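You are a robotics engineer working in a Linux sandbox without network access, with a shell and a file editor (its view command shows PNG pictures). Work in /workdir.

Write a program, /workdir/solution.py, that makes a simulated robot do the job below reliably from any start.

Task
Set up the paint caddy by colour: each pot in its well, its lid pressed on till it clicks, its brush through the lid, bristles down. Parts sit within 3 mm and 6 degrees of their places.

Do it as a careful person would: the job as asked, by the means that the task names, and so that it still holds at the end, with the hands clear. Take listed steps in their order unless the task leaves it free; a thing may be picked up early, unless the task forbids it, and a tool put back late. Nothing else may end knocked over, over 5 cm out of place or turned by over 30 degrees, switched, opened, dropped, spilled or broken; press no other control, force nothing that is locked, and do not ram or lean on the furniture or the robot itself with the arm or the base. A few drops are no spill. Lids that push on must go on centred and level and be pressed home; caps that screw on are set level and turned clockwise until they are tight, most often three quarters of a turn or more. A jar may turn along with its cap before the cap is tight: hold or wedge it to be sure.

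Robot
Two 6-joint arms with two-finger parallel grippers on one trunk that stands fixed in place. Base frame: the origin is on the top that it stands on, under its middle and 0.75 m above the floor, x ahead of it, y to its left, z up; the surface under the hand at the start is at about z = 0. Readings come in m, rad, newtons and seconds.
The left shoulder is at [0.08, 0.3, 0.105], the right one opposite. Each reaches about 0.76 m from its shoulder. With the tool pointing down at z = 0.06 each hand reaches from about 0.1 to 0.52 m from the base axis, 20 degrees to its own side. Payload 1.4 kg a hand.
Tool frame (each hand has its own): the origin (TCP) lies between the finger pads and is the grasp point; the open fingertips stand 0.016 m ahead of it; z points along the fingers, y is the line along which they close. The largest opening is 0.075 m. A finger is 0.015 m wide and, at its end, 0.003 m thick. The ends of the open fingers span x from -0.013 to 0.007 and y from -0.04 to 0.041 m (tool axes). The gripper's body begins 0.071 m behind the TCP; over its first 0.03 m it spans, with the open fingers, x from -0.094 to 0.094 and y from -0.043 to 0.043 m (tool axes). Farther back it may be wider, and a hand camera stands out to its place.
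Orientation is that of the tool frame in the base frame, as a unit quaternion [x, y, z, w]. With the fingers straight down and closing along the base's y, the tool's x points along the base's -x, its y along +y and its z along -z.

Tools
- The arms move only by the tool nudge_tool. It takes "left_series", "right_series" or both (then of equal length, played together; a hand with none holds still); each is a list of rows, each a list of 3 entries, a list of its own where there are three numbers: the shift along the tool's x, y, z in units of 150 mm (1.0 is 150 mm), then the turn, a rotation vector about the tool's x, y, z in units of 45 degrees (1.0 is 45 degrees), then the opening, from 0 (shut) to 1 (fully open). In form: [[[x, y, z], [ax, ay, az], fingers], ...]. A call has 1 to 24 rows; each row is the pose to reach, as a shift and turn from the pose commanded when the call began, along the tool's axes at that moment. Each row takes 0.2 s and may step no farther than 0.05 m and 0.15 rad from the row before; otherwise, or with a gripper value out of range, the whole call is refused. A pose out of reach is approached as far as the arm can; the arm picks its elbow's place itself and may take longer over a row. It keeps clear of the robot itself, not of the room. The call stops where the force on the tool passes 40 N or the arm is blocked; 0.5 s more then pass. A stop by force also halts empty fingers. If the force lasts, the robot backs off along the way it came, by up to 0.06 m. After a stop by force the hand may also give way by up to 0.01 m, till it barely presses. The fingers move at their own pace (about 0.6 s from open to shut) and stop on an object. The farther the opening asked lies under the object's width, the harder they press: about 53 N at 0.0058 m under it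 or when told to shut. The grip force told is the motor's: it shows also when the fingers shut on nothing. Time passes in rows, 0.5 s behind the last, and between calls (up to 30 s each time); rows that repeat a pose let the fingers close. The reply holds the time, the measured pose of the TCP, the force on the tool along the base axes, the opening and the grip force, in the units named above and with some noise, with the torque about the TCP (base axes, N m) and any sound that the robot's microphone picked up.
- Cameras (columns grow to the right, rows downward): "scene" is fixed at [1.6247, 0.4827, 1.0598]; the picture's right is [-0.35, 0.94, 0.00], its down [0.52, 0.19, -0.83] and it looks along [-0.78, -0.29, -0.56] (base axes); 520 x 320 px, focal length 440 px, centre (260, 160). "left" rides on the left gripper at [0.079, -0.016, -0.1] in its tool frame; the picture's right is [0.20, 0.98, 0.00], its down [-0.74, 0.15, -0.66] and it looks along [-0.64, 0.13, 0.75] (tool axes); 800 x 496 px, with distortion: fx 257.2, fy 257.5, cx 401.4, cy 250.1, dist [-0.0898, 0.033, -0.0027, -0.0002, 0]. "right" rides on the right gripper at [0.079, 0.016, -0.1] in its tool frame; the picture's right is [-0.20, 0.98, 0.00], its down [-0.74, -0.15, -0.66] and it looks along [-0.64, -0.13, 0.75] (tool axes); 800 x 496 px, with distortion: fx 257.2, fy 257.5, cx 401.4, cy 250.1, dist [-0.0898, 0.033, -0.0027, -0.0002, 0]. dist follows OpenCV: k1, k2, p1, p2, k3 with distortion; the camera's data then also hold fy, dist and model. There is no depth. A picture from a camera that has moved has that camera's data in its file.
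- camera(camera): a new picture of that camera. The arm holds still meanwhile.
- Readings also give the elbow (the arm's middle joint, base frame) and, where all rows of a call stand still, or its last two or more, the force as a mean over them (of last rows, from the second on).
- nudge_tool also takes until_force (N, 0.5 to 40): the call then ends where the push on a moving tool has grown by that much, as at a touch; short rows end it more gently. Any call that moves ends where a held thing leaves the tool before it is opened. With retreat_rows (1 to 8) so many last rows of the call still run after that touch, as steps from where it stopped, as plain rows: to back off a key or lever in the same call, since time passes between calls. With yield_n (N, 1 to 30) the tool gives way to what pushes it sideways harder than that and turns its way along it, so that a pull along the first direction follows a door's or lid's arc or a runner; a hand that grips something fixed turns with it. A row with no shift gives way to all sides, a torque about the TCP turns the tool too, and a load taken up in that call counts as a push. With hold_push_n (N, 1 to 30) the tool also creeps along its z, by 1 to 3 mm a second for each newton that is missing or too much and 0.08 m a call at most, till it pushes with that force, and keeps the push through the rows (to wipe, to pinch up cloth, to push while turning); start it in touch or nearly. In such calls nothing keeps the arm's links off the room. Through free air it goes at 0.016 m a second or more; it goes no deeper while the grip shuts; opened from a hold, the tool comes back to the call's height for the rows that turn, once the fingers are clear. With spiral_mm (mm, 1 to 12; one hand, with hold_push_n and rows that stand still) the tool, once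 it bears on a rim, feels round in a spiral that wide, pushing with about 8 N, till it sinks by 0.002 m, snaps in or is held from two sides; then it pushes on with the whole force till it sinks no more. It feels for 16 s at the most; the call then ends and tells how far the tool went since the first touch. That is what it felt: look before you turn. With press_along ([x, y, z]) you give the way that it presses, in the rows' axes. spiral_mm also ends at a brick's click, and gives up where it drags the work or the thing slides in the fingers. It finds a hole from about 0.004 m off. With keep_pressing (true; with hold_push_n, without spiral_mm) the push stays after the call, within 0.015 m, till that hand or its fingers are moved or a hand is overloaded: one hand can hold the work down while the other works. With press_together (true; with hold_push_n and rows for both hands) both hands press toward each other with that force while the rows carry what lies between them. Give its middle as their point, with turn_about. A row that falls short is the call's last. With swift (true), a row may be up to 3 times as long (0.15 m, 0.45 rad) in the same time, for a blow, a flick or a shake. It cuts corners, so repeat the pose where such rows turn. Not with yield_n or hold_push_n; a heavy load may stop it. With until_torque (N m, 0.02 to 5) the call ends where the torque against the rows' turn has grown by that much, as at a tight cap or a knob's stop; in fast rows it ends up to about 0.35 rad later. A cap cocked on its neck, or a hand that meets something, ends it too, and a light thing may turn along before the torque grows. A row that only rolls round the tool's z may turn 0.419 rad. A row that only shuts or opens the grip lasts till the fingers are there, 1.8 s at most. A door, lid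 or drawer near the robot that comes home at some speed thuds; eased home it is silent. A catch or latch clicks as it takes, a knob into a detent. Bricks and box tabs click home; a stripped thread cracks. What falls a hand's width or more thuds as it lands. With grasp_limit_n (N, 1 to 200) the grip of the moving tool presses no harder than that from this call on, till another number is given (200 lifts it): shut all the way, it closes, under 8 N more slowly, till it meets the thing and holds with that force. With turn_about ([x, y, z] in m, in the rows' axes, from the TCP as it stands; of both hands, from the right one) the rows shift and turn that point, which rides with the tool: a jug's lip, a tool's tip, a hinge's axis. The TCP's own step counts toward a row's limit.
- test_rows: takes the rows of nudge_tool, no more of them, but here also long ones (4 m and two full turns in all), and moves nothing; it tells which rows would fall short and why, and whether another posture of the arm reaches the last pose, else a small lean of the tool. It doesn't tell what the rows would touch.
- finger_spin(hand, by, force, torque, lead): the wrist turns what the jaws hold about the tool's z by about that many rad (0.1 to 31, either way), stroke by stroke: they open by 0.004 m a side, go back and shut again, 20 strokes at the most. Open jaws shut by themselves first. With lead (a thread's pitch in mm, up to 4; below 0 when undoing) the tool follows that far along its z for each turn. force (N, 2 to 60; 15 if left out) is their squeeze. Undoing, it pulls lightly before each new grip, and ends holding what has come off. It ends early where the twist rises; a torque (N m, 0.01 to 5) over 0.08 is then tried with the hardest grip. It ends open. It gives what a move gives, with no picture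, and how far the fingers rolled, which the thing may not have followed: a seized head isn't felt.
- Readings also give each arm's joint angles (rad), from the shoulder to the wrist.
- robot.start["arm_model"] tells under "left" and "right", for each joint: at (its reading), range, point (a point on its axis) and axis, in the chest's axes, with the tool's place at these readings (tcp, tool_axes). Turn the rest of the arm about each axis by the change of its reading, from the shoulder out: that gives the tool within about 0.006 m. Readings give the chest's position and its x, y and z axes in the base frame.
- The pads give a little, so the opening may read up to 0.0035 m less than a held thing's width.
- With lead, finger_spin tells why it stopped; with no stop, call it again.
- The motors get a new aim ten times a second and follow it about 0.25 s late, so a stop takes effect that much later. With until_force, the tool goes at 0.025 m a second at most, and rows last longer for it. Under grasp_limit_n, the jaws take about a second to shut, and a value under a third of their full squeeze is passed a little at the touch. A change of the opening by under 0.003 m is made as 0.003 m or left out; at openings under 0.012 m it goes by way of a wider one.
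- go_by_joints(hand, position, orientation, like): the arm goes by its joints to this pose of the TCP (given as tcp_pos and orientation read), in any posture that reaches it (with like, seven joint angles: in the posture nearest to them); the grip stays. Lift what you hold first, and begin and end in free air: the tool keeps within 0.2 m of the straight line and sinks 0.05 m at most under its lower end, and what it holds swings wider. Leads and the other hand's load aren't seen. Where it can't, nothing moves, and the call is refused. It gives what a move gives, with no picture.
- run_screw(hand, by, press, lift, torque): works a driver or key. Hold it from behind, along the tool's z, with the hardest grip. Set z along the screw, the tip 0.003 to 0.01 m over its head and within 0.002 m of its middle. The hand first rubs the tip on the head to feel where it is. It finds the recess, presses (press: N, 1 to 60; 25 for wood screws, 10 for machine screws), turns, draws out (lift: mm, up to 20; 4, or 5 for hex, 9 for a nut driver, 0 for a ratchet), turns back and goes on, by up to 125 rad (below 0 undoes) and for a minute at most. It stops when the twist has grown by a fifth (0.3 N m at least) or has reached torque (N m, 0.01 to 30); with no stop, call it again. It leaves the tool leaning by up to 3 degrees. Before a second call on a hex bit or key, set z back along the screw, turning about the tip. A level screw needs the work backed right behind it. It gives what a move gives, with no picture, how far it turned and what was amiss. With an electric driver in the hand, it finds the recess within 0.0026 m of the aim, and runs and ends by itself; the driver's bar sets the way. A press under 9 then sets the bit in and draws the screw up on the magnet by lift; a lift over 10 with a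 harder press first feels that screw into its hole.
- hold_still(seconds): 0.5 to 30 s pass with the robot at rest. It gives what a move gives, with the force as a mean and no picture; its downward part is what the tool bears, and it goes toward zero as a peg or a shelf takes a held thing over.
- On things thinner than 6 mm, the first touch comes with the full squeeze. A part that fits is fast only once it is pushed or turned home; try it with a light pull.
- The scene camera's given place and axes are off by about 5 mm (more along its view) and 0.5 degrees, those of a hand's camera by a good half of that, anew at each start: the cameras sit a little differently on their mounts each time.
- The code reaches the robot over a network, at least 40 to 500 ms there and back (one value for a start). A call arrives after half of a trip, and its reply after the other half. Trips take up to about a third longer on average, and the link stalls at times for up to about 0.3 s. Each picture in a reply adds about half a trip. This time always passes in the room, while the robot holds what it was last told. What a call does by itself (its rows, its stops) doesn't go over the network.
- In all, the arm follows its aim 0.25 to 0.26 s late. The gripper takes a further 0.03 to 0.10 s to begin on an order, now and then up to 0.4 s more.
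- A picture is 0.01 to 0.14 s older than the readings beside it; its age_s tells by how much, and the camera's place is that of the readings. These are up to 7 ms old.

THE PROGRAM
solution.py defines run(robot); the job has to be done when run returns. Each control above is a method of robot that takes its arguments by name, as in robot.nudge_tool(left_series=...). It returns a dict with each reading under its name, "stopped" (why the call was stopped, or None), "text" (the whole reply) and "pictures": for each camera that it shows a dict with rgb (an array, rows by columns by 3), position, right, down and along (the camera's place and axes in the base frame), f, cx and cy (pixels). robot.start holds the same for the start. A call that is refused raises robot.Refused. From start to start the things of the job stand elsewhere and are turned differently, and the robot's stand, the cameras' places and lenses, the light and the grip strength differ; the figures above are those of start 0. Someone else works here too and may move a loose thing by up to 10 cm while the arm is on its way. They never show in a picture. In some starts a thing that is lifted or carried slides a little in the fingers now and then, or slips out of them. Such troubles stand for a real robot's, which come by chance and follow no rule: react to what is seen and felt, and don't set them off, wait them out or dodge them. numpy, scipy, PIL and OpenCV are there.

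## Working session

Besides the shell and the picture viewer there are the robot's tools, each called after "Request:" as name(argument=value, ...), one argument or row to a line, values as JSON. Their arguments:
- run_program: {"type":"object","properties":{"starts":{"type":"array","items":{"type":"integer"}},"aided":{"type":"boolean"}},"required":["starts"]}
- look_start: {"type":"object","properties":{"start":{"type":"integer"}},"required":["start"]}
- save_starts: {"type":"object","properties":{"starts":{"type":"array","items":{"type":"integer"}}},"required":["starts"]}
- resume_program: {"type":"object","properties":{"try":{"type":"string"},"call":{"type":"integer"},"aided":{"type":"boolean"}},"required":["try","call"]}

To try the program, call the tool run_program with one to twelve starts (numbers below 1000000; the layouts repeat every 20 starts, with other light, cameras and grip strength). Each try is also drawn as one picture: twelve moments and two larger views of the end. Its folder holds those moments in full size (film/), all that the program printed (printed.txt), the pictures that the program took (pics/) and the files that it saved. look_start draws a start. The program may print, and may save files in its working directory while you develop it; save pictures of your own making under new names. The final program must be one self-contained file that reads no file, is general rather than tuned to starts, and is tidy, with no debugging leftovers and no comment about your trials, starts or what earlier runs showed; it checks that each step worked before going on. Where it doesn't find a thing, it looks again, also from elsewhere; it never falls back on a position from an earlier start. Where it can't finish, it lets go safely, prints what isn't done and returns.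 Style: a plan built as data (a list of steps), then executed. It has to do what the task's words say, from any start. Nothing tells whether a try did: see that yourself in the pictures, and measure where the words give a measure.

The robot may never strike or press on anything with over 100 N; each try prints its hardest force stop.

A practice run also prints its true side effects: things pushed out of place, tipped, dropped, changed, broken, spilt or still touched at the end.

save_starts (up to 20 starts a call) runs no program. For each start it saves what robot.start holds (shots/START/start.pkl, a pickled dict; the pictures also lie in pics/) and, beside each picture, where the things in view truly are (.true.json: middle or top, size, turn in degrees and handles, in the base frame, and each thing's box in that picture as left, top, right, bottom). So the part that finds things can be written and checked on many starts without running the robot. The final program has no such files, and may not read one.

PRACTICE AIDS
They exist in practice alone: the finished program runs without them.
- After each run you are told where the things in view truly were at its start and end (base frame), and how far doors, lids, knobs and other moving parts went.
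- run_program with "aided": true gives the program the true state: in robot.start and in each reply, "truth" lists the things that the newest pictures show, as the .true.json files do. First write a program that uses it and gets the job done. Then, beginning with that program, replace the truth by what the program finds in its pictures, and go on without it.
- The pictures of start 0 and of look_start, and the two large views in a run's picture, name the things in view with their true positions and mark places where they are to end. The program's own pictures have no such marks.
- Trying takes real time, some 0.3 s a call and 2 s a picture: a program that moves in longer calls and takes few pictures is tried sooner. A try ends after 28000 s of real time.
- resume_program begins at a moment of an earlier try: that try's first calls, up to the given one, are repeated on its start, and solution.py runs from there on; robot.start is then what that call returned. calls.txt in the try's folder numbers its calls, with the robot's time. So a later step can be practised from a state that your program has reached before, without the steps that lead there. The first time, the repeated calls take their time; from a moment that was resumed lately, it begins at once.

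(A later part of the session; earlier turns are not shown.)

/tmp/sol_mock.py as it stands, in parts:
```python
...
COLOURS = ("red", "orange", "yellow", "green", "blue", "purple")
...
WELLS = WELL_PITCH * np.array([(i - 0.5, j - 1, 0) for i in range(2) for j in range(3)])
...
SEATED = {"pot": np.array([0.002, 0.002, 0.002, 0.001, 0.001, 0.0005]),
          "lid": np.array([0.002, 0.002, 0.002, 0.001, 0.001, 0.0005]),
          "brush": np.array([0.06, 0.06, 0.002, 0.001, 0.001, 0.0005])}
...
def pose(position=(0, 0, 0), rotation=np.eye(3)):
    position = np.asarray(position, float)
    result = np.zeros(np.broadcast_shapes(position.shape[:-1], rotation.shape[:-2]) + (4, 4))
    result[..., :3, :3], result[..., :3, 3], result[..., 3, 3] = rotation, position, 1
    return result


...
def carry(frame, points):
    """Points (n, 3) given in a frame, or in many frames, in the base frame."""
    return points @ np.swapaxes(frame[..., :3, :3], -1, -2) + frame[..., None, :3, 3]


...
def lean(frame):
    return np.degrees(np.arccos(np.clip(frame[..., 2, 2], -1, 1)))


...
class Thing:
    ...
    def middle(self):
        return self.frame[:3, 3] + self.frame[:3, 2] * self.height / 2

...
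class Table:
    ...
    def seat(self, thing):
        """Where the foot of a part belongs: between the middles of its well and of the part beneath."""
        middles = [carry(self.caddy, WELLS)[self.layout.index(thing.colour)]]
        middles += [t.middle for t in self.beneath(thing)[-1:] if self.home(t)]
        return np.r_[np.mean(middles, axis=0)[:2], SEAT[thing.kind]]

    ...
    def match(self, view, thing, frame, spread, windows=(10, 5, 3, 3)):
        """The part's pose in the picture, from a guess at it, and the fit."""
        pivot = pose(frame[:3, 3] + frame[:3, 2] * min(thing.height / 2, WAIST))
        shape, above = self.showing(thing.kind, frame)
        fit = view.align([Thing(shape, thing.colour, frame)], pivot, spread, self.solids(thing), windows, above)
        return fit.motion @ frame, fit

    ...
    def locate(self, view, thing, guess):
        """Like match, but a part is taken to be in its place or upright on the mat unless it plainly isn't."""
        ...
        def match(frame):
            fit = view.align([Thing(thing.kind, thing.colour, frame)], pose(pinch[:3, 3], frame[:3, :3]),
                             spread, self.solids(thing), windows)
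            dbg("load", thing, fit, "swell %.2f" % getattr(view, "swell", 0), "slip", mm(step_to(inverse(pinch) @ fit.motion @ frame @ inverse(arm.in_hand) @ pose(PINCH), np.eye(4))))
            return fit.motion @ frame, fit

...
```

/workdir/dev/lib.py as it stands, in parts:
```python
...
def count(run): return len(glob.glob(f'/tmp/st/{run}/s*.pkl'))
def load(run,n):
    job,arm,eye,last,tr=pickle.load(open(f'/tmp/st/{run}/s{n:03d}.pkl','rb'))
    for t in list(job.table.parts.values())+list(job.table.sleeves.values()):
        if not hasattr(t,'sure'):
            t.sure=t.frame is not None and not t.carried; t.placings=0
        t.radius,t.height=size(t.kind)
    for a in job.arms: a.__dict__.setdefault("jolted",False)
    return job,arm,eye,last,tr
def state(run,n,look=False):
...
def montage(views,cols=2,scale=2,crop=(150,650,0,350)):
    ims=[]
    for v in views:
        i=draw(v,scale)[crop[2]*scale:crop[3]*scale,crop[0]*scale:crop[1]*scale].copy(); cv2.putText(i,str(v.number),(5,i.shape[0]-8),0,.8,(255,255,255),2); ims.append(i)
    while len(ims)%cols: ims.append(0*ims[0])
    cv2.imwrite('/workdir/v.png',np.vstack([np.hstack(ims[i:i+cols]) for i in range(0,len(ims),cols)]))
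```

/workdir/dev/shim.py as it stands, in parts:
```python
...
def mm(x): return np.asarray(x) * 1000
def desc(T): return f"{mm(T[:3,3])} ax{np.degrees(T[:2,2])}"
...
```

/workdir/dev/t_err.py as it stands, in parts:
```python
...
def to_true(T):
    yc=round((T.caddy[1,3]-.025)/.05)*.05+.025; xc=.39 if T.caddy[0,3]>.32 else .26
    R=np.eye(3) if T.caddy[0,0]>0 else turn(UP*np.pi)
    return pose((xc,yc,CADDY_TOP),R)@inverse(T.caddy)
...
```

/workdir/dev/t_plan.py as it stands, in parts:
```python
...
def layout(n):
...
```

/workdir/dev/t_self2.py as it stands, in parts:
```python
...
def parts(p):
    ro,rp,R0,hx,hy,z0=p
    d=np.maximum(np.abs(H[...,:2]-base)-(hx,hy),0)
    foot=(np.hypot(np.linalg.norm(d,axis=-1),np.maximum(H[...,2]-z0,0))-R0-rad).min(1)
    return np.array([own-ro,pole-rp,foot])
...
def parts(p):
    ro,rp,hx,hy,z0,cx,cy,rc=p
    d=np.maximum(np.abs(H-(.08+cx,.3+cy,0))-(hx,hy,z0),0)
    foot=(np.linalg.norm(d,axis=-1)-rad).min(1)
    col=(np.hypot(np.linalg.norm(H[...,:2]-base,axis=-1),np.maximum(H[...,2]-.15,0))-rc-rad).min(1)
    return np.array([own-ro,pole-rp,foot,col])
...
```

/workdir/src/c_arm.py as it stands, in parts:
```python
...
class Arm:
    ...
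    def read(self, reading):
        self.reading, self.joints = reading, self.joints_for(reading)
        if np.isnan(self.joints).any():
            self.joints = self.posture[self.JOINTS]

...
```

View /workdir/runs/015_start113/film.png

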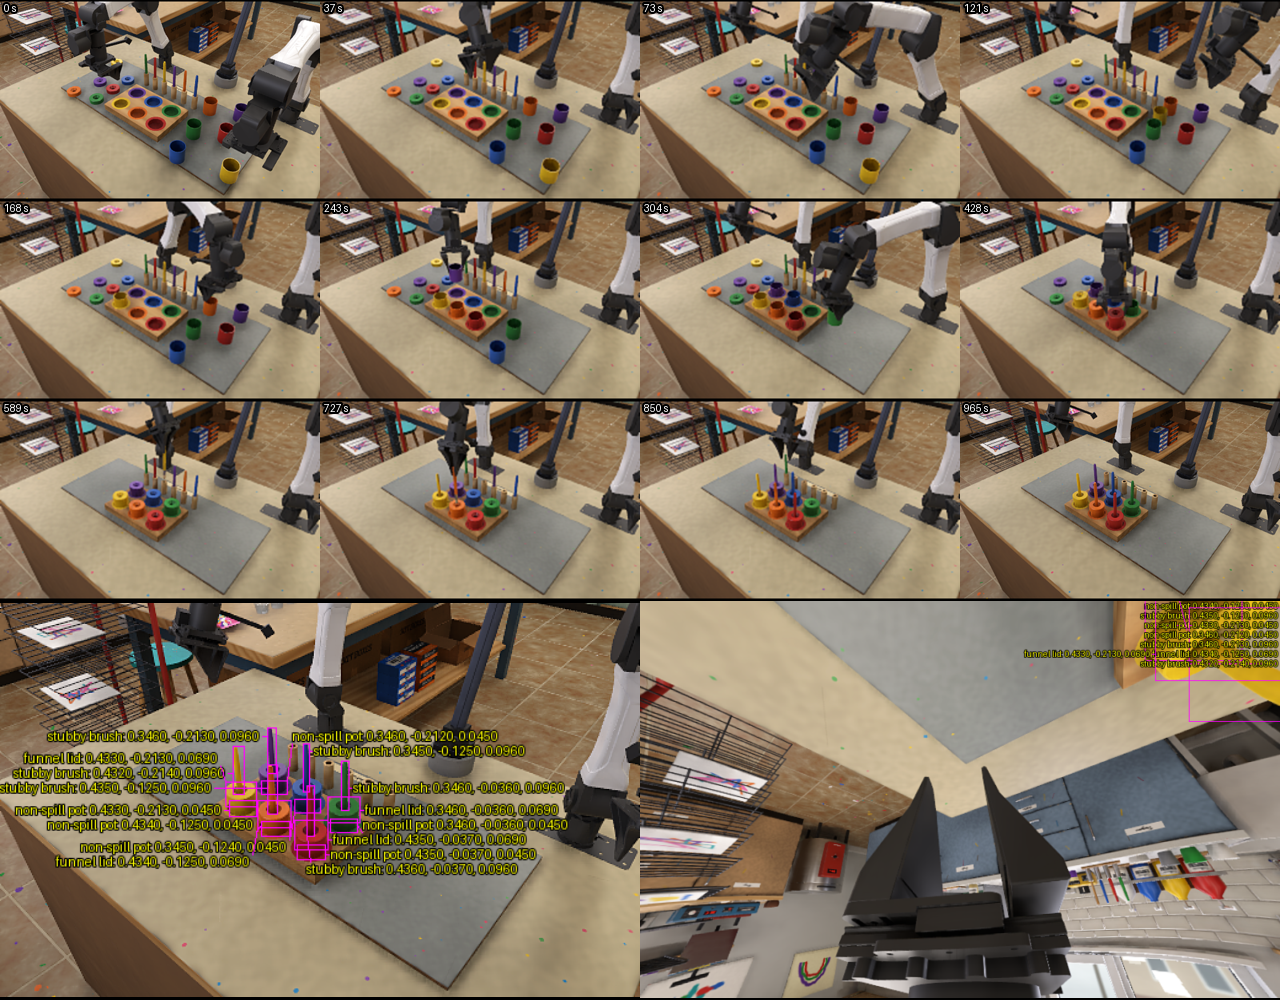

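```bash
cd /workdir && grep -n -E "yellow brush|TROUBLE" runs/015_start113/dbg.txt | grep -v search | cut -c1-190; echo; sed -n '/placed yellow brush True home False/,/^\[515/p' runs/015_start113/dbg.txt | sed -n '1,70p' | cut -c1-170 | head -60
```

```text
574:[432 p72 574s] choose yellow brush [ 247.5 -152.3    9. ] ax[0. 0.] right cost 5.6 tilt 30.0 yaw 75.0  [ 432.  -211.9   21. ]
577:[434 p73 579s] pick yellow brush [ 246.8 -151.6    9. ] ax[ 0. -0.] change [ 1.5 -0.1 -0.  -0.7  0.5 -0.1] hand off [-4.2 -9.4 -3.4  4.9  3.6 64.9]
590:[445 p74 594s] load yellow brush <60 s0.92 c0.56> swell -0.10 slip [-1.3  0.3  0.7  0.3 -0.3  0.4]
591:[445 p74 594s] hover yellow brush [-6.4  4.5 97.1] ax[ 0.6 -0.4] 
593:[447 p75 596s] near yellow brush [-4.1  3.9 74.6] ax[ 1.3 -0.1] 
603:[456 p76 603s] pause yellow brush [ 0.4 -0.8 23.1] ax[0.1 0.2] 
609:[461 p76 608s] left -0.2 yellow brush 
612:[464 p77 610s] check yellow brush [ 2.2 -0.8 -0. ] ax[-2.6  1.6] <47 s0.94 c0.65>
613:[464 p77 610s] placed yellow brush True home False 
615:[464 p77 610s] choose yellow brush [ 434.2 -212.6   21. ] ax[-2.6  1.6] right cost 5.0 tilt 30.0 yaw 15.0  [ 432.  -211.9   21. ]
618:[466 p78 614s] check yellow brush [-2.9 -1.7  0.2] ax[3.7 2.5] <48 s0.96 c0.65>
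619:[466 p78 614s] pick yellow brush [ 429.1 -213.5   21.2] ax[3.7 2.5] change [-15.1 110.5  -1.9   9.3   1.1   0.5] hand off [  8.1 -96.3 -18.6  -7.6  -4.8  61.3]
621:[466 p78 614s] TROUBLE None
622:[467 p78 616s] choose yellow brush [ 429.1 -213.5   21.2] ax[3.7 2.5] right cost 5.1 tilt 35.0 yaw 15.0  [ 432.  -211.9   21. ]
625:[469 p79 618s] check yellow brush [ 2.2 -1.2 -0. ] ax[-2.7  1.8] <43 s0.86 c0.65>
626:[469 p79 618s] pick yellow brush [ 434.3 -213.1   21. ] ax[-2.7  1.8] change [  12.9 -113.     2.    -9.6   -1.2   -0.6] hand off [-18.1 117.4 -10.6   5.   -0.1  65.8]
628:[469 p79 618s] TROUBLE None
629:[470 p79 620s] choose yellow brush [ 434.3 -213.1   21. ] ax[-2.7  1.8] right cost 5.0 tilt 30.0 yaw 15.0  [ 432.  -211.9   21. ]
632:[472 p80 622s] check yellow brush [-0.8 -0.7  0. ] ax[1.2 1.9] <53 s0.96 c0.71>
633:[472 p80 622s] pick yellow brush [ 431.2 -212.6   21. ] ax[1.2 1.9] change [-1.8 68.1 -1.1  5.8  0.8  0.5] hand off [  4.2 -52.   -5.3  -5.4  -1.   60.7]
655:[491 p81 638s] load yellow brush <58 s0.89 c0.56> swell -0.09 slip [-1.8  0.4  1.   0.5 -0.2  0.6]
656:[491 p81 638s] hover yellow brush [ 0.8  0.9 97.1] ax[-0.3  0.1] 
658:[493 p82 640s] near yellow brush [-2.6 -0.3 74.1] ax[1.3 0.6] 
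668:[502 p83 648s] pause yellow brush [-0.  -0.6 21.7] ax[-0.2  0.2] 
674:[507 p83 652s] left 0.4 yellow brush 
677:[510 p84 655s] check yellow brush [ 1.9  0.1 -0.1] ax[-2.4 -0.4] <43 s0.83 c0.68>
678:[510 p84 655s] placed yellow brush True home False 
680:[510 p84 655s] choose yellow brush [ 434.  -211.7   20.9] ax[-2.4 -0.4] right cost 5.0 tilt 30.0 yaw 15.0  [ 432.  -211.9   21. ]
683:[512 p85 658s] check yellow brush [-2.5 -0.1  0.1] ax[3.2 0. ] <53 s0.96 c0.71>
684:[512 p85 658s] pick yellow brush [ 429.5 -211.9   21.1] ax[3.2 0. ] change [-6.7 98.1  0.2  8.4  0.7  0.5] hand off [  3.7 -79.4  -3.4  -8.   -1.3  60.6]
686:[512 p85 658s] TROUBLE None
687:[513 p85 660s] choose yellow brush [ 429.5 -211.9   21.1] ax[3.2 0. ] right cost 5.1 tilt 35.0 yaw 7.0  [ 432.  -211.9   21. ]
690:[515 p86 662s] check yellow brush [ 2.   0.2 -0.1] ax[-2.5 -0.2] <42 s0.72 c0.75>
691:[515 p86 662s] pick yellow brush [ 434.1 -211.7   20.9] ax[-2.5 -0.2] change [   4.2 -100.3   -0.1   -8.5   -0.3   -0.7] hand off [ 5.7 98.8  2.4  6.5 -0.7 69.6]
693:[515 p86 662s] TROUBLE None
958:[719 p117 876s] choose yellow brush [ 434.1 -211.7   20.9] ax[-2.5 -0.2] right cost 5.0 tilt 30.0 yaw 15.0  [ 432.  -211.9   21. ]
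961:[721 p118 880s] check yellow brush [-2.8  0.6  0.1] ax[ 3.5 -0.4] <47 s0.94 c0.65>
962:[721 p118 880s] pick yellow brush [ 429.3 -211.3   21.1] ax[ 3.5 -0.4] change [  3.2 104.9   0.3   8.9  -0.    0.6] hand off [  -3.2 -109.8   -5.9  -12.8    0.1   67.9]
964:[721 p118 880s] TROUBLE None
965:[722 p118 882s] choose yellow brush [ 429.3 -211.3   21.1] ax[ 3.5 -0.4] right cost 5.2 tilt 35.0 yaw 0.0  [ 432.  -211.9   21. ]
968:[724 p119 884s] check yellow brush [ 1.9 -0.6 -0.1] ax[-2.4  0.4] <47 s0.80 c0.77>
969:[724 p119 884s] pick yellow brush [ 433.9 -212.4   20.9] ax[-2.4  0.4] change [ -14.  -103.2    0.1   -8.8    0.7   -0.7] hand off [18.7 99.3  8.6  7.1 -2.2 66.5]
971:[724 p119 884s] TROUBLE None
972:[725 p119 886s] choose yellow brush [ 433.9 -212.4   20.9] ax[-2.4  0.4] right cost 5.0 tilt 30.0 yaw 15.0  [ 432.  -211.9   21. ]
975:[727 p120 888s] check yellow brush [-1.4  0.2  0. ] ax[ 1.9 -0.3] <51 s1.00 c0.66>
976:[727 p120 888s] pick yellow brush [ 430.7 -211.7   21. ] ax[ 1.9 -0.3] change [12.6 75.6  0.   6.6 -0.9  0.5] hand off [-17.7 -61.6 -10.6  -8.    2.   60.7]
998:[746 p121 905s] load yellow brush <59 s0.89 c0.57> swell -0.13 slip [-5.2  0.   2.9  0.1 -0.3  0.2]
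999:[746 p121 905s] hover yellow brush [ 0.6  0.5 95.4] ax[-0.1 -0.9] 
1001:[748 p122 906s] near yellow brush [-2.7  0.3 73.9] ax[ 1.4 -0.2] 
1013:[759 p123 915s] pause yellow brush [-0.4 -0.3 20.4] ax[-0.2  0.1] 
1017:[762 p123 918s] left 0.6 yellow brush 
1020:[765 p124 921s] check yellow brush [ 3.   0.5 -0. ] ax[-3.8 -0.1] <60 s1.00 c0.77>
1021:[765 p124 921s] placed yellow brush True home False 
1023:[765 p124 921s] choose yellow brush [ 435.1 -211.4   21. ] ax[-3.8 -0.1] right cost 5.0 tilt 30.0 yaw 15.0  [ 432.  -211.9   21. ]
1026:[767 p125 924s] check yellow brush [3.2 0.6 0.1] ax[-3.6 -0.3] <59 s1.00 c0.77>
1027:[767 p125 924s] pick yellow brush [ 435.2 -211.2   21.1] ax[-3.6 -0.3] change [ 3.   2.7  0.1  0.5 -0.2  0.1] hand off [-10.2   9.5  -7.5  -1.1   1.3  61.6]
1049:[786 p126 940s] load yellow brush <61 s0.91 c0.58> swell -0.10 slip [ 2.2  1.1 -1.3  1.2 -0.1  1.4]
1050:[786 p126 940s] hover yellow brush [-0.4  0.8 95.2] ax[-0.5  0.2] 
1052:[788 p127 942s] near yellow brush [-3.2 -0.6 73.5] ax[1.2 0.6] 
1064:[799 p128 951s] pause yellow brush [-0.6 -0.1 21.1] ax[0. 0.] 
1069:[803 p128 955s] left 0.1 yellow brush 
1072:[806 p129 958s] check yellow brush [ 1.3 -0.1 -0.1] ax[-1.6 -0.5] <42 s0.76 c0.71>
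1073:[806 p129 958s] placed yellow brush True home True 
1079:[808 p130 960s] verify yellow brush <10 s1.00 c0.13>

[464 p77 610s] placed yellow brush True home False 
[464 p77 610s] CHECKPOINT 464
[464 p77 610s] choose yellow brush [ 434.2 -212.6   21. ] ax[-2.6  1.6] right cost 5.0 tilt 30.0 yaw 15.0  [ 432.  -211.9   21. ]
[464 p77 610s] go right 2 [[428.0, -213.0, 221.0], [423.0, -210.0, 216.0]]
[466 p78 614s] sight right <161 s0.99 c0.20> off [ 1.6  0.2  5.4 -0.6  0.9 -0.3]
[466 p78 614s] check yellow brush [-2.9 -1.7  0.2] ax[3.7 2.5] <48 s0.96 c0.65>
[466 p78 614s] pick yellow brush [ 429.1 -213.5   21.2] ax[3.7 2.5] change [-15.1 110.5  -1.9   9.3   1.1   0.5] hand off [  8.1 -96.3 -18.6  -7.6  -4.8  61.3]
[466 p78 614s] CHECKPOINT 466
[466 p78 614s] TROUBLE None
[467 p78 616s] choose yellow brush [ 429.1 -213.5   21.2] ax[3.7 2.5] right cost 5.1 tilt 35.0 yaw 15.0  [ 432.  -211.9   21. ]
[467 p78 616s] go right 2 [[424.0, -214.0, 225.0], [432.0, -209.0, 216.0]]
[469 p79 618s] sight right <155 s0.99 c0.20> off [ 0.5  0.3  1.2  0.1 -0.3 -0.6]
[469 p79 618s] check yellow brush [ 2.2 -1.2 -0. ] ax[-2.7  1.8] <43 s0.86 c0.65>
[469 p79 618s] pick yellow brush [ 434.3 -213.1   21. ] ax[-2.7  1.8] change [  12.9 -113.     2.    -9.6   -1.2   -0.6] hand off [-18.1 117.4 -10.6   5.   -0.1  65.8]
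[469 p79 618s] CHECKPOINT 469
[469 p79 618s] TROUBLE None
[470 p79 620s] choose yellow brush [ 434.3 -213.1   21. ] ax[-2.7  1.8] right cost 5.0 tilt 30.0 yaw 15.0  [ 432.  -211.9   21. ]
[470 p79 620s] go right 2 [[428.0, -211.0, 227.0], [423.0, -210.0, 216.0]]
[472 p80 622s] sight right <166 s0.99 c0.21> off [-0.2 -2.2  3.1 -0.4  0.3 -0.5]
[472 p80 622s] check yellow brush [-0.8 -0.7  0. ] ax[1.2 1.9] <53 s0.96 c0.71>
[472 p80 622s] pick yellow brush [ 431.2 -212.6   21. ] ax[1.2 1.9] change [-1.8 68.1 -1.1  5.8  0.8  0.5] hand off [  4.2 -52.   -5.3  -5.4  -1.   60.7]
[473 p80 624s]    turn [-0.5  0.1 56.5] [-1.5 -9.1  0.3] [-2.8 -0.4 -1.7]
[474 p80 624s]    turn [ 0.6  0.3 50.6] [-0.8 -0.6  0.9] [-1.7  0.2 -1.3]
[475 p80 625s]    sink 44.2 [-0.5  0.1 42.9] [-3.6  9.7 -1.6] [0.2 1.3 0.6]
[476 p80 626s]    sink 30.9 [-0.4  0.1 27.9] [-5.5 19.7  0.5] [1.7 0.4 1.9]
[477 p80 627s]    sink 15.9 [ 0.8  0.3 14.7] [-6.  23.6  0.6] [2.9 1.3 1. ]
[478 p80 628s]    sink 2.7 [-0.5 -0.3  3.1] [-6.  23.6  0.6] [2.2 0.3 1.7]
[479 p80 629s]    sink 0.0 [-0.1  0.  -0.6] [-6.  23.6  0.6] [1.2 0.9 1.2]
[480 p80 630s] gap 9.4
[481 p80 631s]    draw [0. 0. 0.] [0. 0. 0.] [-0.8  0.3 -1.3]
[482 p80 632s]    draw [-0.6 -0.3  6.2] [-0.7 -0.5  0. ] [-1.5 -0.4 -1.1]
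[483 p80 632s]    draw [ 2.5  1.9 15.9] [2.1 1.3 0. ] [-2.1 -0.4 -1.9]
[484 p80 633s]    draw [-0.   0.3 25.3] [-0.5 -0.6  0. ] [-2.6 -1.4 -1.8]
[485 p80 634s]    draw [ 0.6  1.2 35. ] [-0.1  0.   0. ] [-2.9 -1.2 -1.6]
[486 p80 635s]    draw [ 0.7  1.2 42.4] [-0.2 -0.3  0. ] [-1.7 -1.1 -1.5]
[487 p80 636s]    draw [ 0.9  1.6 50.1] [-0.1 -0.1  0. ] [-2.2 -0.4 -2.5]
[488 p80 636s]    draw [ 1.   1.7 58.1] [-0.1 -0.3  0. ] [-2.6 -0.1 -0.9]
[489 p80 637s]    draw [ 1.7  1.6 66.4] [ 0.3 -0.7  0. ] [-3.6 -0.9 -3.4]
[489 p80 637s] gap 9.2
[489 p80 637s] go right 2 [[429.0, -206.0, 225.0], [427.0, -213.0, 248.0]]
[490 p80 638s] gap 9.2
[491 p81 638s] sight right <143 s0.99 c0.18> off [-4.   3.8  0.7  0.1 -0.8 -0.5]
[491 p81 638s] load yellow brush <58 s0.89 c0.56> swell -0.09 slip [-1.8  0.4  1.   0.5 -0.2  0.6]
[491 p81 638s] hover yellow brush [ 0.8  0.9 97.1] ax[-0.3  0.1] 
[493 p82 640s] sight right <169 s0.98 c0.22> off [-4.9  3.9 -1.4  0.3 -0.5  0.7]
[493 p82 640s] near yellow brush [-2.6 -0.3 74.1] ax[1.3 0.6] 
[494 p82 642s]    turn [-0.   0.3 47.9] [-1.8 -3.7  0.7] [1.9 0.5 2.1]
[495 p82 643s]    sink 41.6 [-0.2  0.3 40.6] [-2.3  0.2  0.9] [2.6 1.5 2.2]
[496 p82 644s]    sink 32.6 [ 0.4  0.3 33.2] [-2.  -1.7  0.8] [2.9 0.6 1.5]
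[497 p82 644s]    sink 25.2 [-1.1 -0.7 25.1] [-2.3  0.3  0.9] [2.1 0.2 1.6]
[498 p82 645s]    sink 17.1 [ 0.4 -0.1 17.3] [-4.  -1.9  0.3] [2.7 1.  1.5]
[499 p82 646s]    sink 9.3 [ 0.2 -0.   9.3] [-2.3  0.3  0.9] [2.8 0.6 0.3]
[500 p82 647s]    sink 1.3 [ 0.4 -0.3  1.5] [-2.1 -1.6  0.8] [3.2 0.6 2.1]
[501 p82 648s]    sink 0.0 [-0.1 -0.4 -0.4] [-2.1 -1.6  0.8] [3.3 1.2 0.9]
[502 p83 648s] sight right <233 s0.99 c0.29> off [-3.   2.1 -1.7  0.2 -0.5  0.5]
[502 p83 648s] pause yellow brush [-0.  -0.6 21.7] ax[-0.2  0.2] 
[503 p83 649s]    sink 11.9 [-0.9  2.7 11. ] [-0.8 -0.3 10.5] [-0.3  0.2 -0.9]
[504 p83 650s]    sink 6.1 [0.8 1.6 7. ] [ 3.6 -7.9  5.1] [1.4 1.5 1.7]
[505 p83 651s]    sink 3.8 [ 0.4 -0.5  3.1] [ 4.  -7.7  3.2] [2.4 1.4 1.2]
[506 p83 652s]    sink 1.7 [-0.5  0.5  1.9] [ 1.3 -5.7  4.5] [2.5 0.3 0.5]
```

```bash
cd /workdir && export OMP_NUM_THREADS=1; (for s in 113 100 103 110 109 114; do python3 dev/replay.py 15_$s own > /tmp/rep_15_$s.txt 2>&1; done) & (for s in 111 105 108 112 116 119; do python3 dev/replay.py 15_$s own > /tmp/rep_15_$s.txt 2>&1; done) ; wait; for s in 110 100 103 111 105 109 113 108 112 114 116 119; do echo "$s: $(tail -1 /tmp/rep_15_$s.txt) redo: $(grep -c 'placed.*home False' runs/015_start$s/dbg.txt) blocked $(grep -c BLOCKED runs/015_start$s/dbg.txt)"; grep -E "placed.*home False|BLOCKED|MOVED|GONE|thud" runs/015_start$s/dbg.txt | cut -c1-140; done
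```

```text
Still running in the background as job /tmp/bash_jobs.1000/cc7c1290f1a6 (pid 8721).
```

```bash
cd /workdir && cat /tmp/bash_jobs.1000/cc7c1290f1a6/stdout; export OMP_NUM_THREADS=1; cat > /tmp/v2.py <<'EOF'
exec(open('/workdir/dev/lib.py').read())
vs=[]
for n in (77,78,79,80,84,85,124,129):
    job,arm,v=state('15_113',n,True); v.drawn=[]; T=job.table
    t=T.parts['brush','yellow']; f,fit=T.locate(v,t,pose(T.seat(t))); v.drawn=[]
    f,fit=T.match(v,t,f,SEATED['lid']/10,(3,)); print(n,desc(pose(-T.seat(t))@f),fit)
    vs.append(v)
montage(vs,cols=4,scale=3,crop=(330,470,100,300))
EOF
python3 /tmp/v2.py
```

```text
110: real 124 cpu 115 sim 941 redo: 1 blocked 1
[327 p56 536s] left 11.6 blue lid BLOCKED
[514 p83 798s] placed purple brush True home False 
100: real 120 cpu 113 sim 920 redo: 1 blocked 0
[513 p81 780s] placed purple brush True home False 
103: real 139 cpu 129 sim 1024 redo: 1 blocked 0
[58 p17 135s] placed yellow pot True home False 
[88 p22 192s] GONE orange pot <0 s0.00 c0.74>
[94 p23 209s] MOVED orange pot [277.7  85.9  39.8] -> [218.   87.6   7.8] ax[0. 0.]
[269 p48 490s] MOVED yellow lid [ 436.  -206.9   62. ] -> [ 430.8 -206.    60.8] ax[-0.  0.]
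111: real 124 cpu 117 sim 841 redo: 2 blocked 0
[436 p71 637s] placed orange brush True home False 
[564 p92 794s] placed green brush True home False 
105: real 117 cpu 110 sim 751 redo: 0 blocked 0
[37 p13 92s] MOVED yellow pot [464.8 115.   35.1] -> [458.5 121.6  11.5] ax[-0. -0.]
[228 p41 327s] MOVED yellow lid [ 439.5 -259.5   61.6] -> [ 434.  -260.1   60.8] ax[-0.  0.]
109: real 123 cpu 114 sim 866 redo: 3 blocked 0
[476 p77 643s] placed red brush True home False 
[550 p87 718s] placed purple brush True home False 
[588 p92 754s] placed purple brush True home False 
113: real 160 cpu 150 sim 964 redo: 5 blocked 2
[62 p17 116s] placed yellow pot False home False 
[314 p55 428s] left 12.1 red lid BLOCKED
[355 p61 478s] left 11.4 purple lid BLOCKED
[464 p77 610s] placed yellow brush True home False 
[510 p84 655s] placed yellow brush True home False 
[549 p91 701s] placed orange brush True home False 
[765 p124 921s] placed yellow brush True home False 
108: real 117 cpu 109 sim 780 redo: 0 blocked 0
112: real 126 cpu 118 sim 744 redo: 1 blocked 0
[479 p76 617s] placed red brush True home False 
114: real 119 cpu 115 sim 970 redo: 2 blocked 0
[67 p18 149s] MOVED purple pot [295.1 194.8  36.1] -> [289.4 194.4  17. ] ax[-0.2 -1.3]
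[93 p22 189s] MOVED purple pot [289.3 193.7  45. ] -> [294.6 196.3  10. ] ax[-0. -0.]
[577 p93 872s] placed green brush True home False 
[615 p98 915s] placed green brush True home False 
116: real 122 cpu 114 sim 763 redo: 0 blocked 0
[66 p18 125s] GONE orange pot <0 s0.00 c0.81>
[66 p18 125s] MOVED orange pot [286.7 128.3  36.2] -> [305.6 219.5   8.8] ax[-0.  0.]
119: real 107 cpu 100 sim 895 redo: 2 blocked 0
[263 p45 412s] placed orange lid False home False 
[449 p72 681s] placed orange brush True home False 
77 [ 2.2 -0.8 -0. ] ax[-2.6  1.6] <46 s0.88 c0.68>
78 [-2.9 -1.7  0.2] ax[3.7 2.5] <50 s0.96 c0.68>
79 [ 2.2 -1.2 -0. ] ax[-2.7  1.8] <41 s0.84 c0.64>
80 [-0.8 -0.7  0. ] ax[1.2 1.9] <33 s1.00 c0.43>
84 [ 1.9  0.1 -0.1] ax[-2.4 -0.4] <40 s0.80 c0.65>
85 [-2.5 -0.1  0.1] ax[3.2 0. ] <56 s1.00 c0.73>
124 [ 3.   0.5 -0. ] ax[-3.8 -0.1] <58 s1.00 c0.74>
129 [ 1.3 -0.1 -0.1] ax[-1.6 -0.5] <41 s0.84 c0.64>
```

View /workdir/v.png

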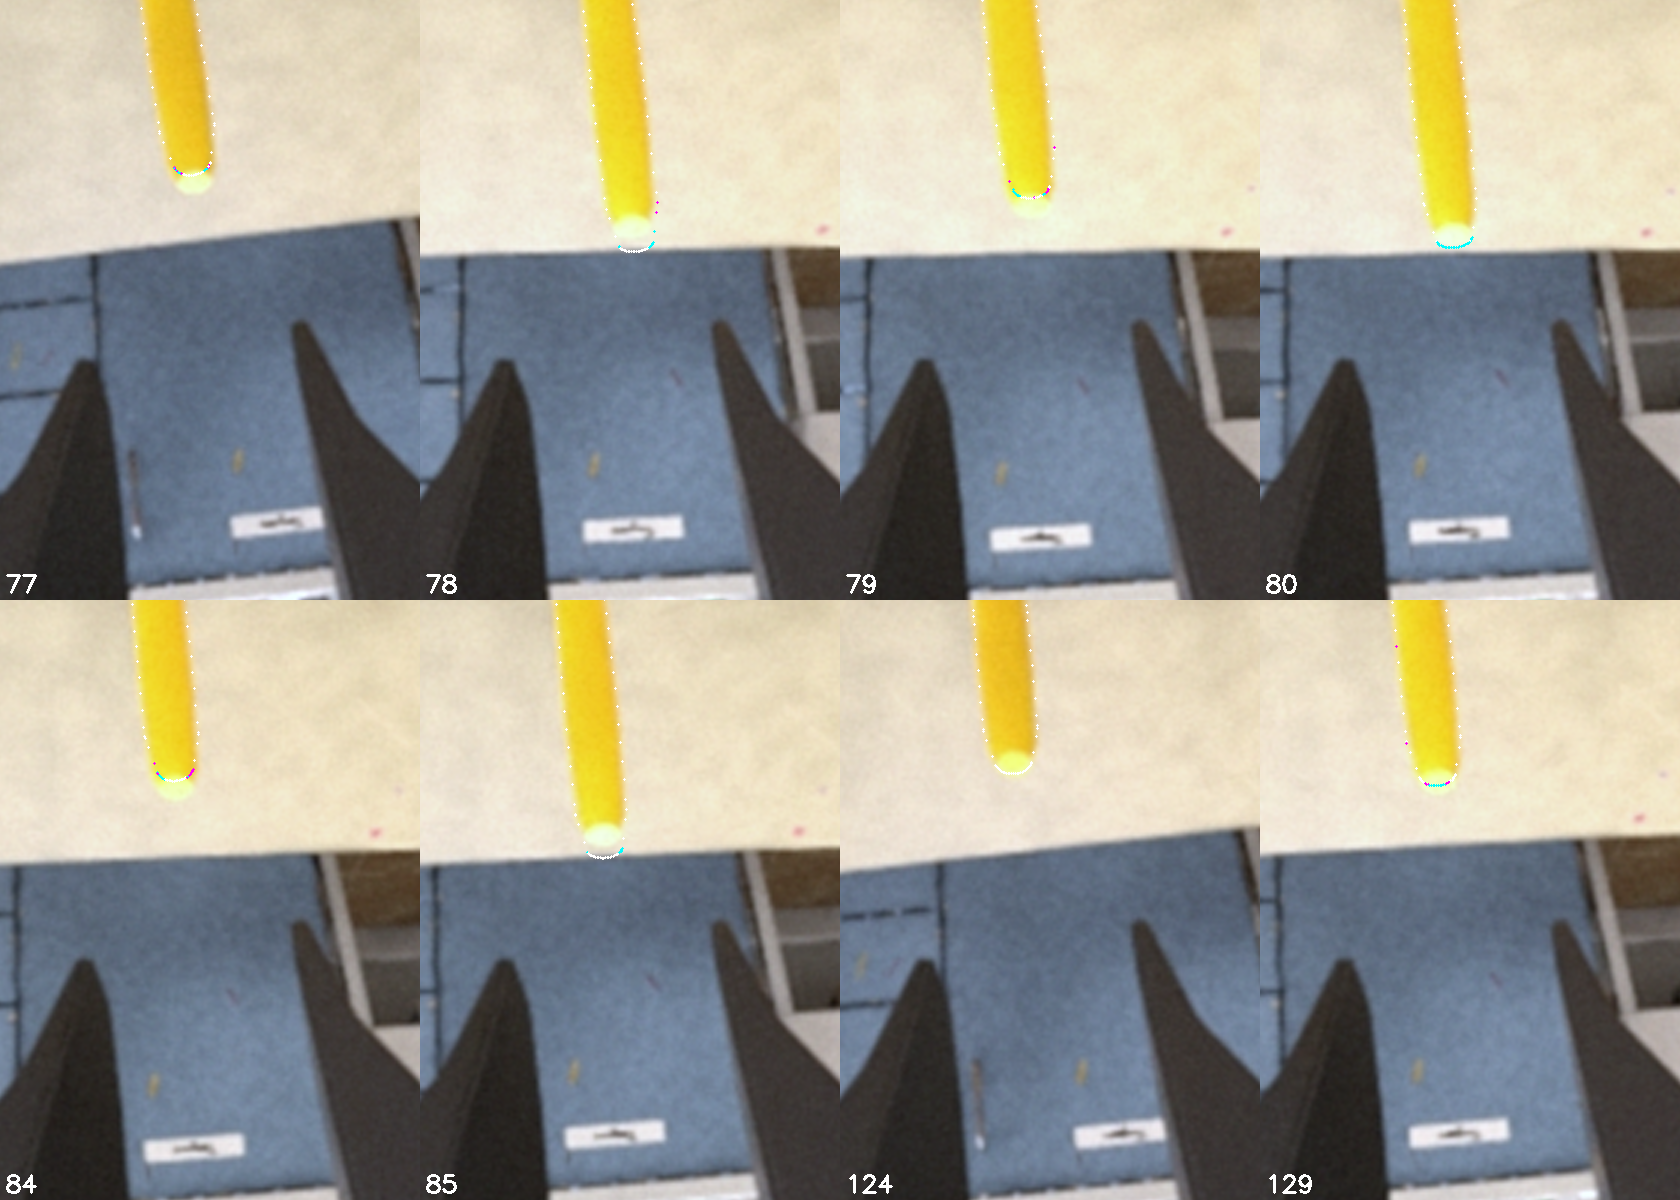

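```bash
cd /workdir && export OMP_NUM_THREADS=1; cat dev/t_lean.py | head -40; for f in runs/014_start{22,24,27,35,41,46,58}/printed.txt runs/013_start{28,32,34,36,37,39}/printed.txt; do grep -B1 -E "placed .* brush" $f | grep -v "^--" | paste - - | sed -E 's/\[[0-9]+ p([0-9]+) [0-9]+s\]/p\1/g' | awk -v f=$(echo $f | cut -d/ -f2) '{print f, $0}' | sed -E 's/check //; s/placed [a-z]+ brush//; s/TRUE mid \[[^]]*\]//' | cut -c1-170; done | grep -E "home False|tilt [1-9]"
```

```text
exec(open('/workdir/dev/t_err.py').read().split("if __name__")[0])
for run in sys.argv[1:]:
   prev=None
   for n in range(11,count(run)+1):
    job,arm,eye,last,tr=load(run,n)
    was,prev=prev,arm.held and (arm.held.kind,arm.held.colour)
    if run=='13_30' and n in (65,66,68,70,79): was=('brush','purple')
    if arm.held or not was or was[0]!='brush': continue
    job,arm,v=state(run,n,'only'); T=job.table; t=T.parts[was]
    f,fit=T.locate(v,t,pose(T.seat(t))); T.record(t,f)
    x=min((x for x in tr if 'brush' in x['name']),key=lambda x:distance(np.array(x['centre']),t.middle))
    M=to_true(T); w=carry(M@T.caddy,WELLS)[T.layout.index(t.colour)]
    ends=np.outer([0,t.height],UP)
    print(run,n,t,v.anchored,fit,'lean %.1f true %d'%(lean(f),x['tilt']),'err',err(T,t,f,arm),'ends',mm(distance(carry(t.frame,ends),T.seat(t)+ends)),'true mid off %.1f'%mm(distance(w[:2],np.array(x['centre'][:2]))),'HOME' if T.home(t) else 'redo')
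014_start41 p76 red brush [-1.6 -0.6 -0.1] ax[2.  0.3] <65 s1.00 c0.84>	p76  True home False  tilt 0 mine-true [ 0.9 -4.6 -0.5]
014_start58 p85 purple brush [-0.7 -0.  -0.1] ax[ 0.7 -0.1] <62 s1.00 c0.79>	p85  True home True  tilt 1 mine-true [-13.9   1.7  -0.4]
013_start28 p68 green brush [-2.  -0.2  0.1] ax[2.1 1.2] <63 s1.00 c0.82>	p68  True home True  tilt 3 mine-true [8.  5.5 0. ]
013_start32 p66 blue brush [3.1 2.4 0. ] ax[-4.4 -2.4] <59 s0.97 c0.79>	p66  True home False  tilt 5 mine-true [ 4.7 -3.  -0.3]
013_start34 p57 orange brush [3.4 3.2 0.1] ax[-4.2 -3.7] <67 s0.97 c0.88>	p57  True home False  tilt 4 mine-true [-4.2  4.6 -0.2]
013_start34 p63 red brush [ 1.8  2.6 -0. ] ax[-2.5 -2.8] <61 s0.97 c0.82>	p63  True home False  tilt 3 mine-true [-3.6  4.2 -0.2]
013_start34 p66 red brush [-0.4  1.1 -0. ] ax[ 0.1 -0.3] <64 s1.00 c0.83>	p66  True home True  tilt 1 mine-true [-5.4  3.9 -0. ]
013_start36 p64 blue brush [ 0.5 -1.1 -0.1] ax[ 0.3 -0.1] <61 s1.00 c0.79>	p64  True home True  tilt 1 mine-true [-15.3  -2.7  -0.1]
013_start37 p69 green brush [-2.2 -1.1  0.1] ax[2.5 1.9] <65 s1.00 c0.84>	p69  True home False  tilt 3 mine-true [-2.1 11.5 -0. ]
013_start39 p55 yellow brush [ 1.5 -0.3 -0. ] ax[-2.3  1.3] <60 s1.00 c0.78>	p55  True home False  tilt 2 mine-true [ 1.7 -0.1 -0.1]
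013_start39 p67 purple brush [ 0.4 -0.3 -0. ] ax[-0.3 -0.1] <62 s1.00 c0.81>	p67  True home True  tilt 1 mine-true [ 0.1 -0.2 -0. ]
```

```bash
cd /workdir && for s in 110 100 103 111 105 109 108 112 114 116 119; do grep -E "(check|placed|pause|left [-0-9.]+) .*brush" runs/015_start$s/dbg.txt | grep -B3 -A3 "home False" | sed -E "s/^\[[0-9]+ p([0-9]+) [0-9]+s\]/$s p\1/" | cut -c1-110; echo; done
```

```text
110 p82 pause purple brush [ 0.2  1.1 18.9] ax[-0.4 -0.1] 
110 p82 left -0.6 purple brush 
110 p83 check purple brush [-2.   1.6  0.1] ax[ 3.3 -1.1] <63 s1.00 c0.82>
110 p83 placed purple brush True home False 
110 p84 check purple brush [-2.5  1.9  0.1] ax[ 3.9 -1.4] <63 s1.00 c0.82>
110 p87 pause purple brush [ 0.8 -0.3 19.1] ax[-0.2 -0.4] 
110 p87 left -0.6 purple brush 

100 p80 pause purple brush [ 0.8 -1.3 21.4] ax[-0.   0.5] 
100 p80 left -0.4 purple brush 
100 p81 check purple brush [-2.5  0.4  0. ] ax[ 3.1 -1. ] <63 s1.00 c0.82>
100 p81 placed purple brush True home False 
100 p82 check purple brush [-2.5  0.3  0. ] ax[ 3.2 -1. ] <61 s1.00 c0.79>
100 p85 pause purple brush [-0.2 -0.7 22.3] ax[0.1 0.3] 
100 p85 left -0.1 purple brush 


111 p70 pause orange brush [-0.  -0.2 21.9] ax[-0.6 -0.2] 
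111 p70 left -1.8 orange brush 
111 p71 check orange brush [ 1.4  0.7 -0. ] ax[-1.7 -1.3] <58 s0.95 c0.79>
111 p71 placed orange brush True home False 
111 p72 check orange brush [ 0.9  0.6 -0.1] ax[-1.1 -1.1] <60 s0.98 c0.79>
111 p76 pause red brush [ 1.3  0.8 23.4] ax[-0.1  0.2] 
111 p76 left -0.1 red brush 
--
111 p91 pause green brush [-0.7  1.4 22.3] ax[-0.   0.2] 
111 p91 left 0.8 green brush 
111 p92 check green brush [ 0.9  1.6 -0. ] ax[-1.6 -1.5] <61 s1.00 c0.79>
111 p92 placed green brush True home False 
111 p93 check green brush [ 0.9  1.4 -0.1] ax[-1.5 -1.3] <63 s1.00 c0.82>
111 p96 pause green brush [ 0.1 -0.7 21.2] ax[0.1 0.4] 
111 p96 left 0.5 green brush 


109 p76 pause red brush [ 0.7 -0.9 21.4] ax[-0.3  0.1] 
109 p76 left -1.3 red brush 
109 p77 check red brush [-0.1 -1.5  0. ] ax[-0.4  3. ] <62 s0.98 c0.82>
109 p77 placed red brush True home False 
109 p78 check red brush [-0.3 -1.6  0. ] ax[-0.3  3.2] <63 s1.00 c0.82>
109 p81 pause red brush [ 0.6  0.2 20.9] ax[-0.1  0. ] 
109 p81 left 0.6 red brush 
--
109 p86 pause purple brush [ 1.3 -0.5 21.9] ax[0.  0.1] 
109 p86 left -0.6 purple brush 
109 p87 check purple brush [-1.6 -1.3  0. ] ax[1.9 2.3] <61 s1.00 c0.79>
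109 p87 placed purple brush True home False 
109 p88 check purple brush [-1.7 -1.6  0. ] ax[2.  2.4] <61 s1.00 c0.79>
109 p91 pause purple brush [ 0.5 -0.2 22.1] ax[0.  0.2] 
109 p91 left -0.7 purple brush 
109 p92 check purple brush [ 1.   1.7 -0. ] ax[-1.2 -2.7] <59 s1.00 c0.77>
109 p92 placed purple brush True home False 
109 p93 check purple brush [ 1.2  1.6 -0. ] ax[-1.4 -2.7] <61 s1.00 c0.79>
109 p96 pause purple brush [-0.  -0.9 22.6] ax[0.4 0.3] 
109 p96 left 0.2 purple brush 


112 p75 pause red brush [ 0.   0.6 23.4] ax[-0.4  0.1] 
112 p75 left 0.4 red brush 
112 p76 check red brush [ 1.8 -0.6 -0.1] ax[-2.1  0.7] <45 s0.76 c0.77>
112 p76 placed red brush True home False 
112 p77 check red brush [ 1.2 -0.6 -0.1] ax[-1.6  0.5] <63 s1.00 c0.82>
112 p81 pause purple brush [-0.2 -0.9 22.6] ax[0.1 0.1] 
112 p81 left -0.3 purple brush 

114 p92 pause green brush [ 0.1 -0.3 21. ] ax[-0.2  0.3] 
114 p92 left -0.2 green brush 
114 p93 check green brush [-1.1 -1.2 -0. ] ax[1.7 0.9] <63 s1.00 c0.82>
114 p93 placed green brush True home False 
114 p94 check green brush [-1.3 -1.4 -0.1] ax[1.9 1. ] <63 s1.00 c0.82>
114 p97 pause green brush [-0.5 -0.1 20.8] ax[-0.4  0.2] 
114 p97 left 0.6 green brush 
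114 p98 check green brush [2.4 2.  0. ] ax[-3.5 -2. ] <61 s1.00 c0.79>
114 p98 placed green brush True home False 
114 p99 check green brush [ 2.3  1.9 -0. ] ax[-3.4 -1.9] <63 s1.00 c0.82>
114 p102 pause green brush [-0.8 -0.3 20.5] ax[-0.1  0.1] 
114 p102 left 0.2 green brush 


119 p71 pause orange brush [ 0.  -0.4 21.6] ax[-0.1 -0. ] 
119 p71 left -0.5 orange brush 
119 p72 check orange brush [-2.2 -0.4 -0. ] ax[ 2.9 -0.5] <63 s1.00 c0.82>
119 p72 placed orange brush True home False 
119 p73 check orange brush [-1.9 -0.5  0. ] ax[ 2.9 -0.5] <61 s1.00 c0.79>
119 p76 pause orange brush [-0.9 -0.8 21.1] ax[-0.1  0. ] 
119 p76 left -0.4 orange brush 
```

```bash
cd /workdir && export OMP_NUM_THREADS=1; cat > dev/ends015.py <<'EOF'
END={110:(25,[(434,114),(434,25),(433,-63),(346,115),(347,27),(345,-62)],[(434,114),(434,24),(433,-64),(345,114),(348,26),(345,-63)]),
100:(-25,[(435,64),(434,-25),(435,-112),(347,65),(346,-25),(347,-112)],[(435,66),(434,-26),(434,-113),(347,66),(345,-26),(348,-111)]),
103:(-125,[(434,-37),(433,-125),(433,-214),(345,-36),(345,-126),(345,-213)],[(434,-37),(434,-125),(432,-215),(344,-37),(344,-126),(345,-214)]),
111:(-75,[(435,14),(433,-75),(435,-163),(346,13),(345,-75),(346,-162)],[(435,13),(432,-76),(435,-164),(346,12),(345,-76),(346,-162)]),
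105:(-175,[(434,-86),(433,-175),(433,-263),(346,-86),(345,-176),(346,-263)],[(434,-87),(434,-175),(434,-263),(347,-86),(345,-175),(346,-263)]),
109:(-75,[(434,13),(434,-75),(434,-164),(346,15),(345,-75),(347,-163)],[(434,13),(434,-75),(433,-164),(346,15),(345,-75),(347,-162)]),
113:(-125,[(435,-37),(434,-125),(433,-213),(346,-36),(345,-124),(346,-212)],[(436,-37),(435,-125),(432,-214),(346,-36),(345,-125),(346,-213)]),
108:(-75,[(433,14),(434,-76),(434,-163),(346,14),(346,-74),(347,-163)],[(433,15),(434,-76),(434,-164),(347,15),(345,-75),(347,-164)]),
112:(-25,[(434,64),(433,-25),(433,-113),(345,64),(345,-24),(346,-112)],[(434,63),(432,-26),(432,-112),(345,64),(346,-25),(346,-113)]),
116:(-75,[(434,13),(434,-76),(435,-163),(347,14),(346,-76),(347,-163)],[(435,13),(435,-77),(436,-164),(348,13),(346,-77),(348,-163)]),
119:(-75,[(435,14),(435,-75),(435,-162),(346,14),(346,-75),(347,-163)],[(435,13),(434,-75),(436,-163),(347,13),(345,-75),(346,-164)])}
EOF
cat > /tmp/e1.py <<'EOF'
exec(open('/workdir/dev/t_err.py').read().split("if __name__")[0]); exec(open('/workdir/dev/ends015.py').read())
R=[]
for s,(yc,P,B) in END.items():
    run='15_%d'%s; job,arm,eye,last,tr=load(run,count(run)); T=job.table; M=to_true(T)
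    for k,c in enumerate(COLOURS):
        w=mm(carry(M@T.caddy,WELLS)[T.layout.index(c)][:2])
        e=lambda kind:mm(carry(M,T.parts[kind,c].middle[None])[0][:2])-w
        b=T.parts['brush',c]
        R.append(np.r_[s,k,np.array(P[k])-w,e('pot'),e('lid'),np.array(B[k])-w,e('brush'),mm(carry(M,b.frame[None,:3,3])[0][:2])-w,lean(b.frame),b.placings])
R=np.array(R)
print('start k  truepot  estpot  estlid  truebrush estbrush foot lean placings')
for r in R:
    if np.hypot(*r[8:10])>1.9 or np.hypot(*r[10:12])>1.9: print(r)
for name,a in (('true pot',R[:,2:4]),('est pot - true',R[:,4:6]-R[:,2:4]),('est lid - true',R[:,6:8]-R[:,2:4]),('true brush',R[:,8:10]),('true brush - pot',R[:,8:10]-R[:,2:4]),('est brush - true',R[:,10:12]-R[:,8:10])):
    print(name,'mean',a.mean(0).round(2).tolist(),'sd',a.std(0).round(2).tolist(),'by well',[a[R[:,1]==k].mean(0).round(1).tolist() for k in range(6)])
EOF
python3 /tmp/e1.py
```

```text
start k  truepot  estpot  estlid  truebrush estbrush foot lean placings
[110.    4.    1.    2.   -0.3   0.2   0.7   0.4   2.    1.    1.    0.4   0.1   0.7   0.7   1. ]
[100.    0.    1.    1.   -1.    0.    0.5   0.7   1.    3.    1.1   1.5   0.4   1.6   0.5   1. ]
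[100.    3.    1.    2.   -0.3   0.7   0.4   1.3   1.    3.    0.4   1.2  -1.    0.3   1.4   1. ]
[100.    5.    1.    1.   -0.   -0.4  -0.7   0.9   2.    2.   -0.4   0.9  -0.6   0.8   0.1   2. ]
[103.    2.   -1.   -1.   -1.1   0.5  -0.3   0.5  -2.   -2.   -0.   -0.7   0.2  -0.4   0.3   1. ]
[103.    3.   -1.    1.   -0.2   0.6  -0.7   0.9  -2.    0.   -0.3   0.6  -0.5   0.7   0.2   1. ]
[103.    4.   -1.   -1.    0.2   0.   -0.4   1.   -2.   -1.   -0.4  -0.    0.6   0.5   0.9   1. ]
[111.    1.   -1.    0.   -1.1   0.   -0.1   0.8  -2.   -1.   -0.5  -0.5   0.9   1.    1.5   1. ]
[109.    3.   -0.    2.   -1.2  -0.1  -0.1   1.2  -0.    2.   -0.1   1.2  -1.1   0.8   0.8   1. ]
[113.    0.    1.    0.   -0.1  -0.7   0.7  -0.1   2.    0.    1.    0.2  -0.4  -0.3   1.2   1. ]
[113.    2.   -1.    0.   -1.4   0.5  -0.8   0.7  -2.   -1.   -1.2  -0.4   0.9   0.3   1.7   4. ]
[108.    0.   -1.    1.   -0.9   0.    0.3   1.   -1.    2.    0.6   1.2   0.5   1.    0.2   1. ]
[108.    3.   -0.    1.   -0.5   0.8  -0.8   1.1   1.    2.   -0.3   1.1  -1.3   0.6   0.9   1. ]
[112.    1.   -1.    0.   -0.9  -0.4  -0.1   0.7  -2.   -1.   -0.5  -0.    0.4   1.1   1.1   1. ]
[112.    2.   -1.   -0.   -0.8  -0.2  -0.6   0.3  -2.    1.   -0.9   0.7   0.2   1.2   0.9   1. ]
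[116.    1.    0.   -1.   -1.   -0.2   0.3   0.6   1.   -2.    0.5  -1.5   1.1  -0.5   0.9   1. ]
[116.    2.    1.   -0.   -0.9   0.   -0.2   0.8   2.   -1.    0.4  -0.8  -0.4  -0.4   0.7   1. ]
[116.    3.    1.    1.   -0.3  -0.5   0.3   0.9   2.    0.    1.2  -0.2   0.3  -0.2   0.7   1. ]
[116.    4.   -0.   -1.   -1.1  -0.2   0.5  -0.8  -0.   -2.    0.6  -1.9   1.   -0.7   1.    1. ]
[116.    5.    1.   -0.   -0.7   0.1   0.5   0.2   2.   -0.    0.5  -1.    0.6  -0.9   0.1   1. ]
[119.    2.    1.    1.   -1.    0.2   0.    1.1   2.   -0.    0.3  -0.3  -0.   -0.1   0.3   1. ]
true pot mean [-0.05, 0.38] sd [0.75, 0.75] by well [[0.3, 0.6], [-0.3, -0.2], [-0.1, -0.0], [-0.0, 1.2], [-0.5, 0.2], [0.3, 0.5]]
est pot - true mean [-0.59, -0.39] sd [0.91, 0.81] by well [[-1.1, -0.9], [-0.3, 0.0], [-0.9, 0.2], [-0.4, -0.8], [-0.2, -0.2], [-0.7, -0.6]]
est lid - true mean [-0.0, 0.22] sd [0.74, 0.66] by well [[0.3, -0.1], [0.3, 0.6], [-0.5, 0.6], [-0.1, -0.1], [0.2, 0.2], [-0.2, 0.1]]
true brush mean [-0.02, -0.02] sd [1.12, 1.05] by well [[0.5, 0.5], [-0.2, -0.6], [-0.3, -0.6], [0.2, 0.9], [-0.6, -0.4], [0.4, 0.1]]
true brush - pot mean [0.03, -0.39] sd [0.7, 0.74] by well [[0.2, -0.1], [0.1, -0.5], [-0.2, -0.6], [0.2, -0.3], [-0.2, -0.5], [0.1, -0.4]]
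est brush - true mean [0.14, -0.03] sd [0.9, 0.62] by well [[0.2, -0.2], [0.3, 0.3], [-0.0, 0.4], [0.2, -0.3], [0.6, 0.1], [-0.3, -0.3]]
```

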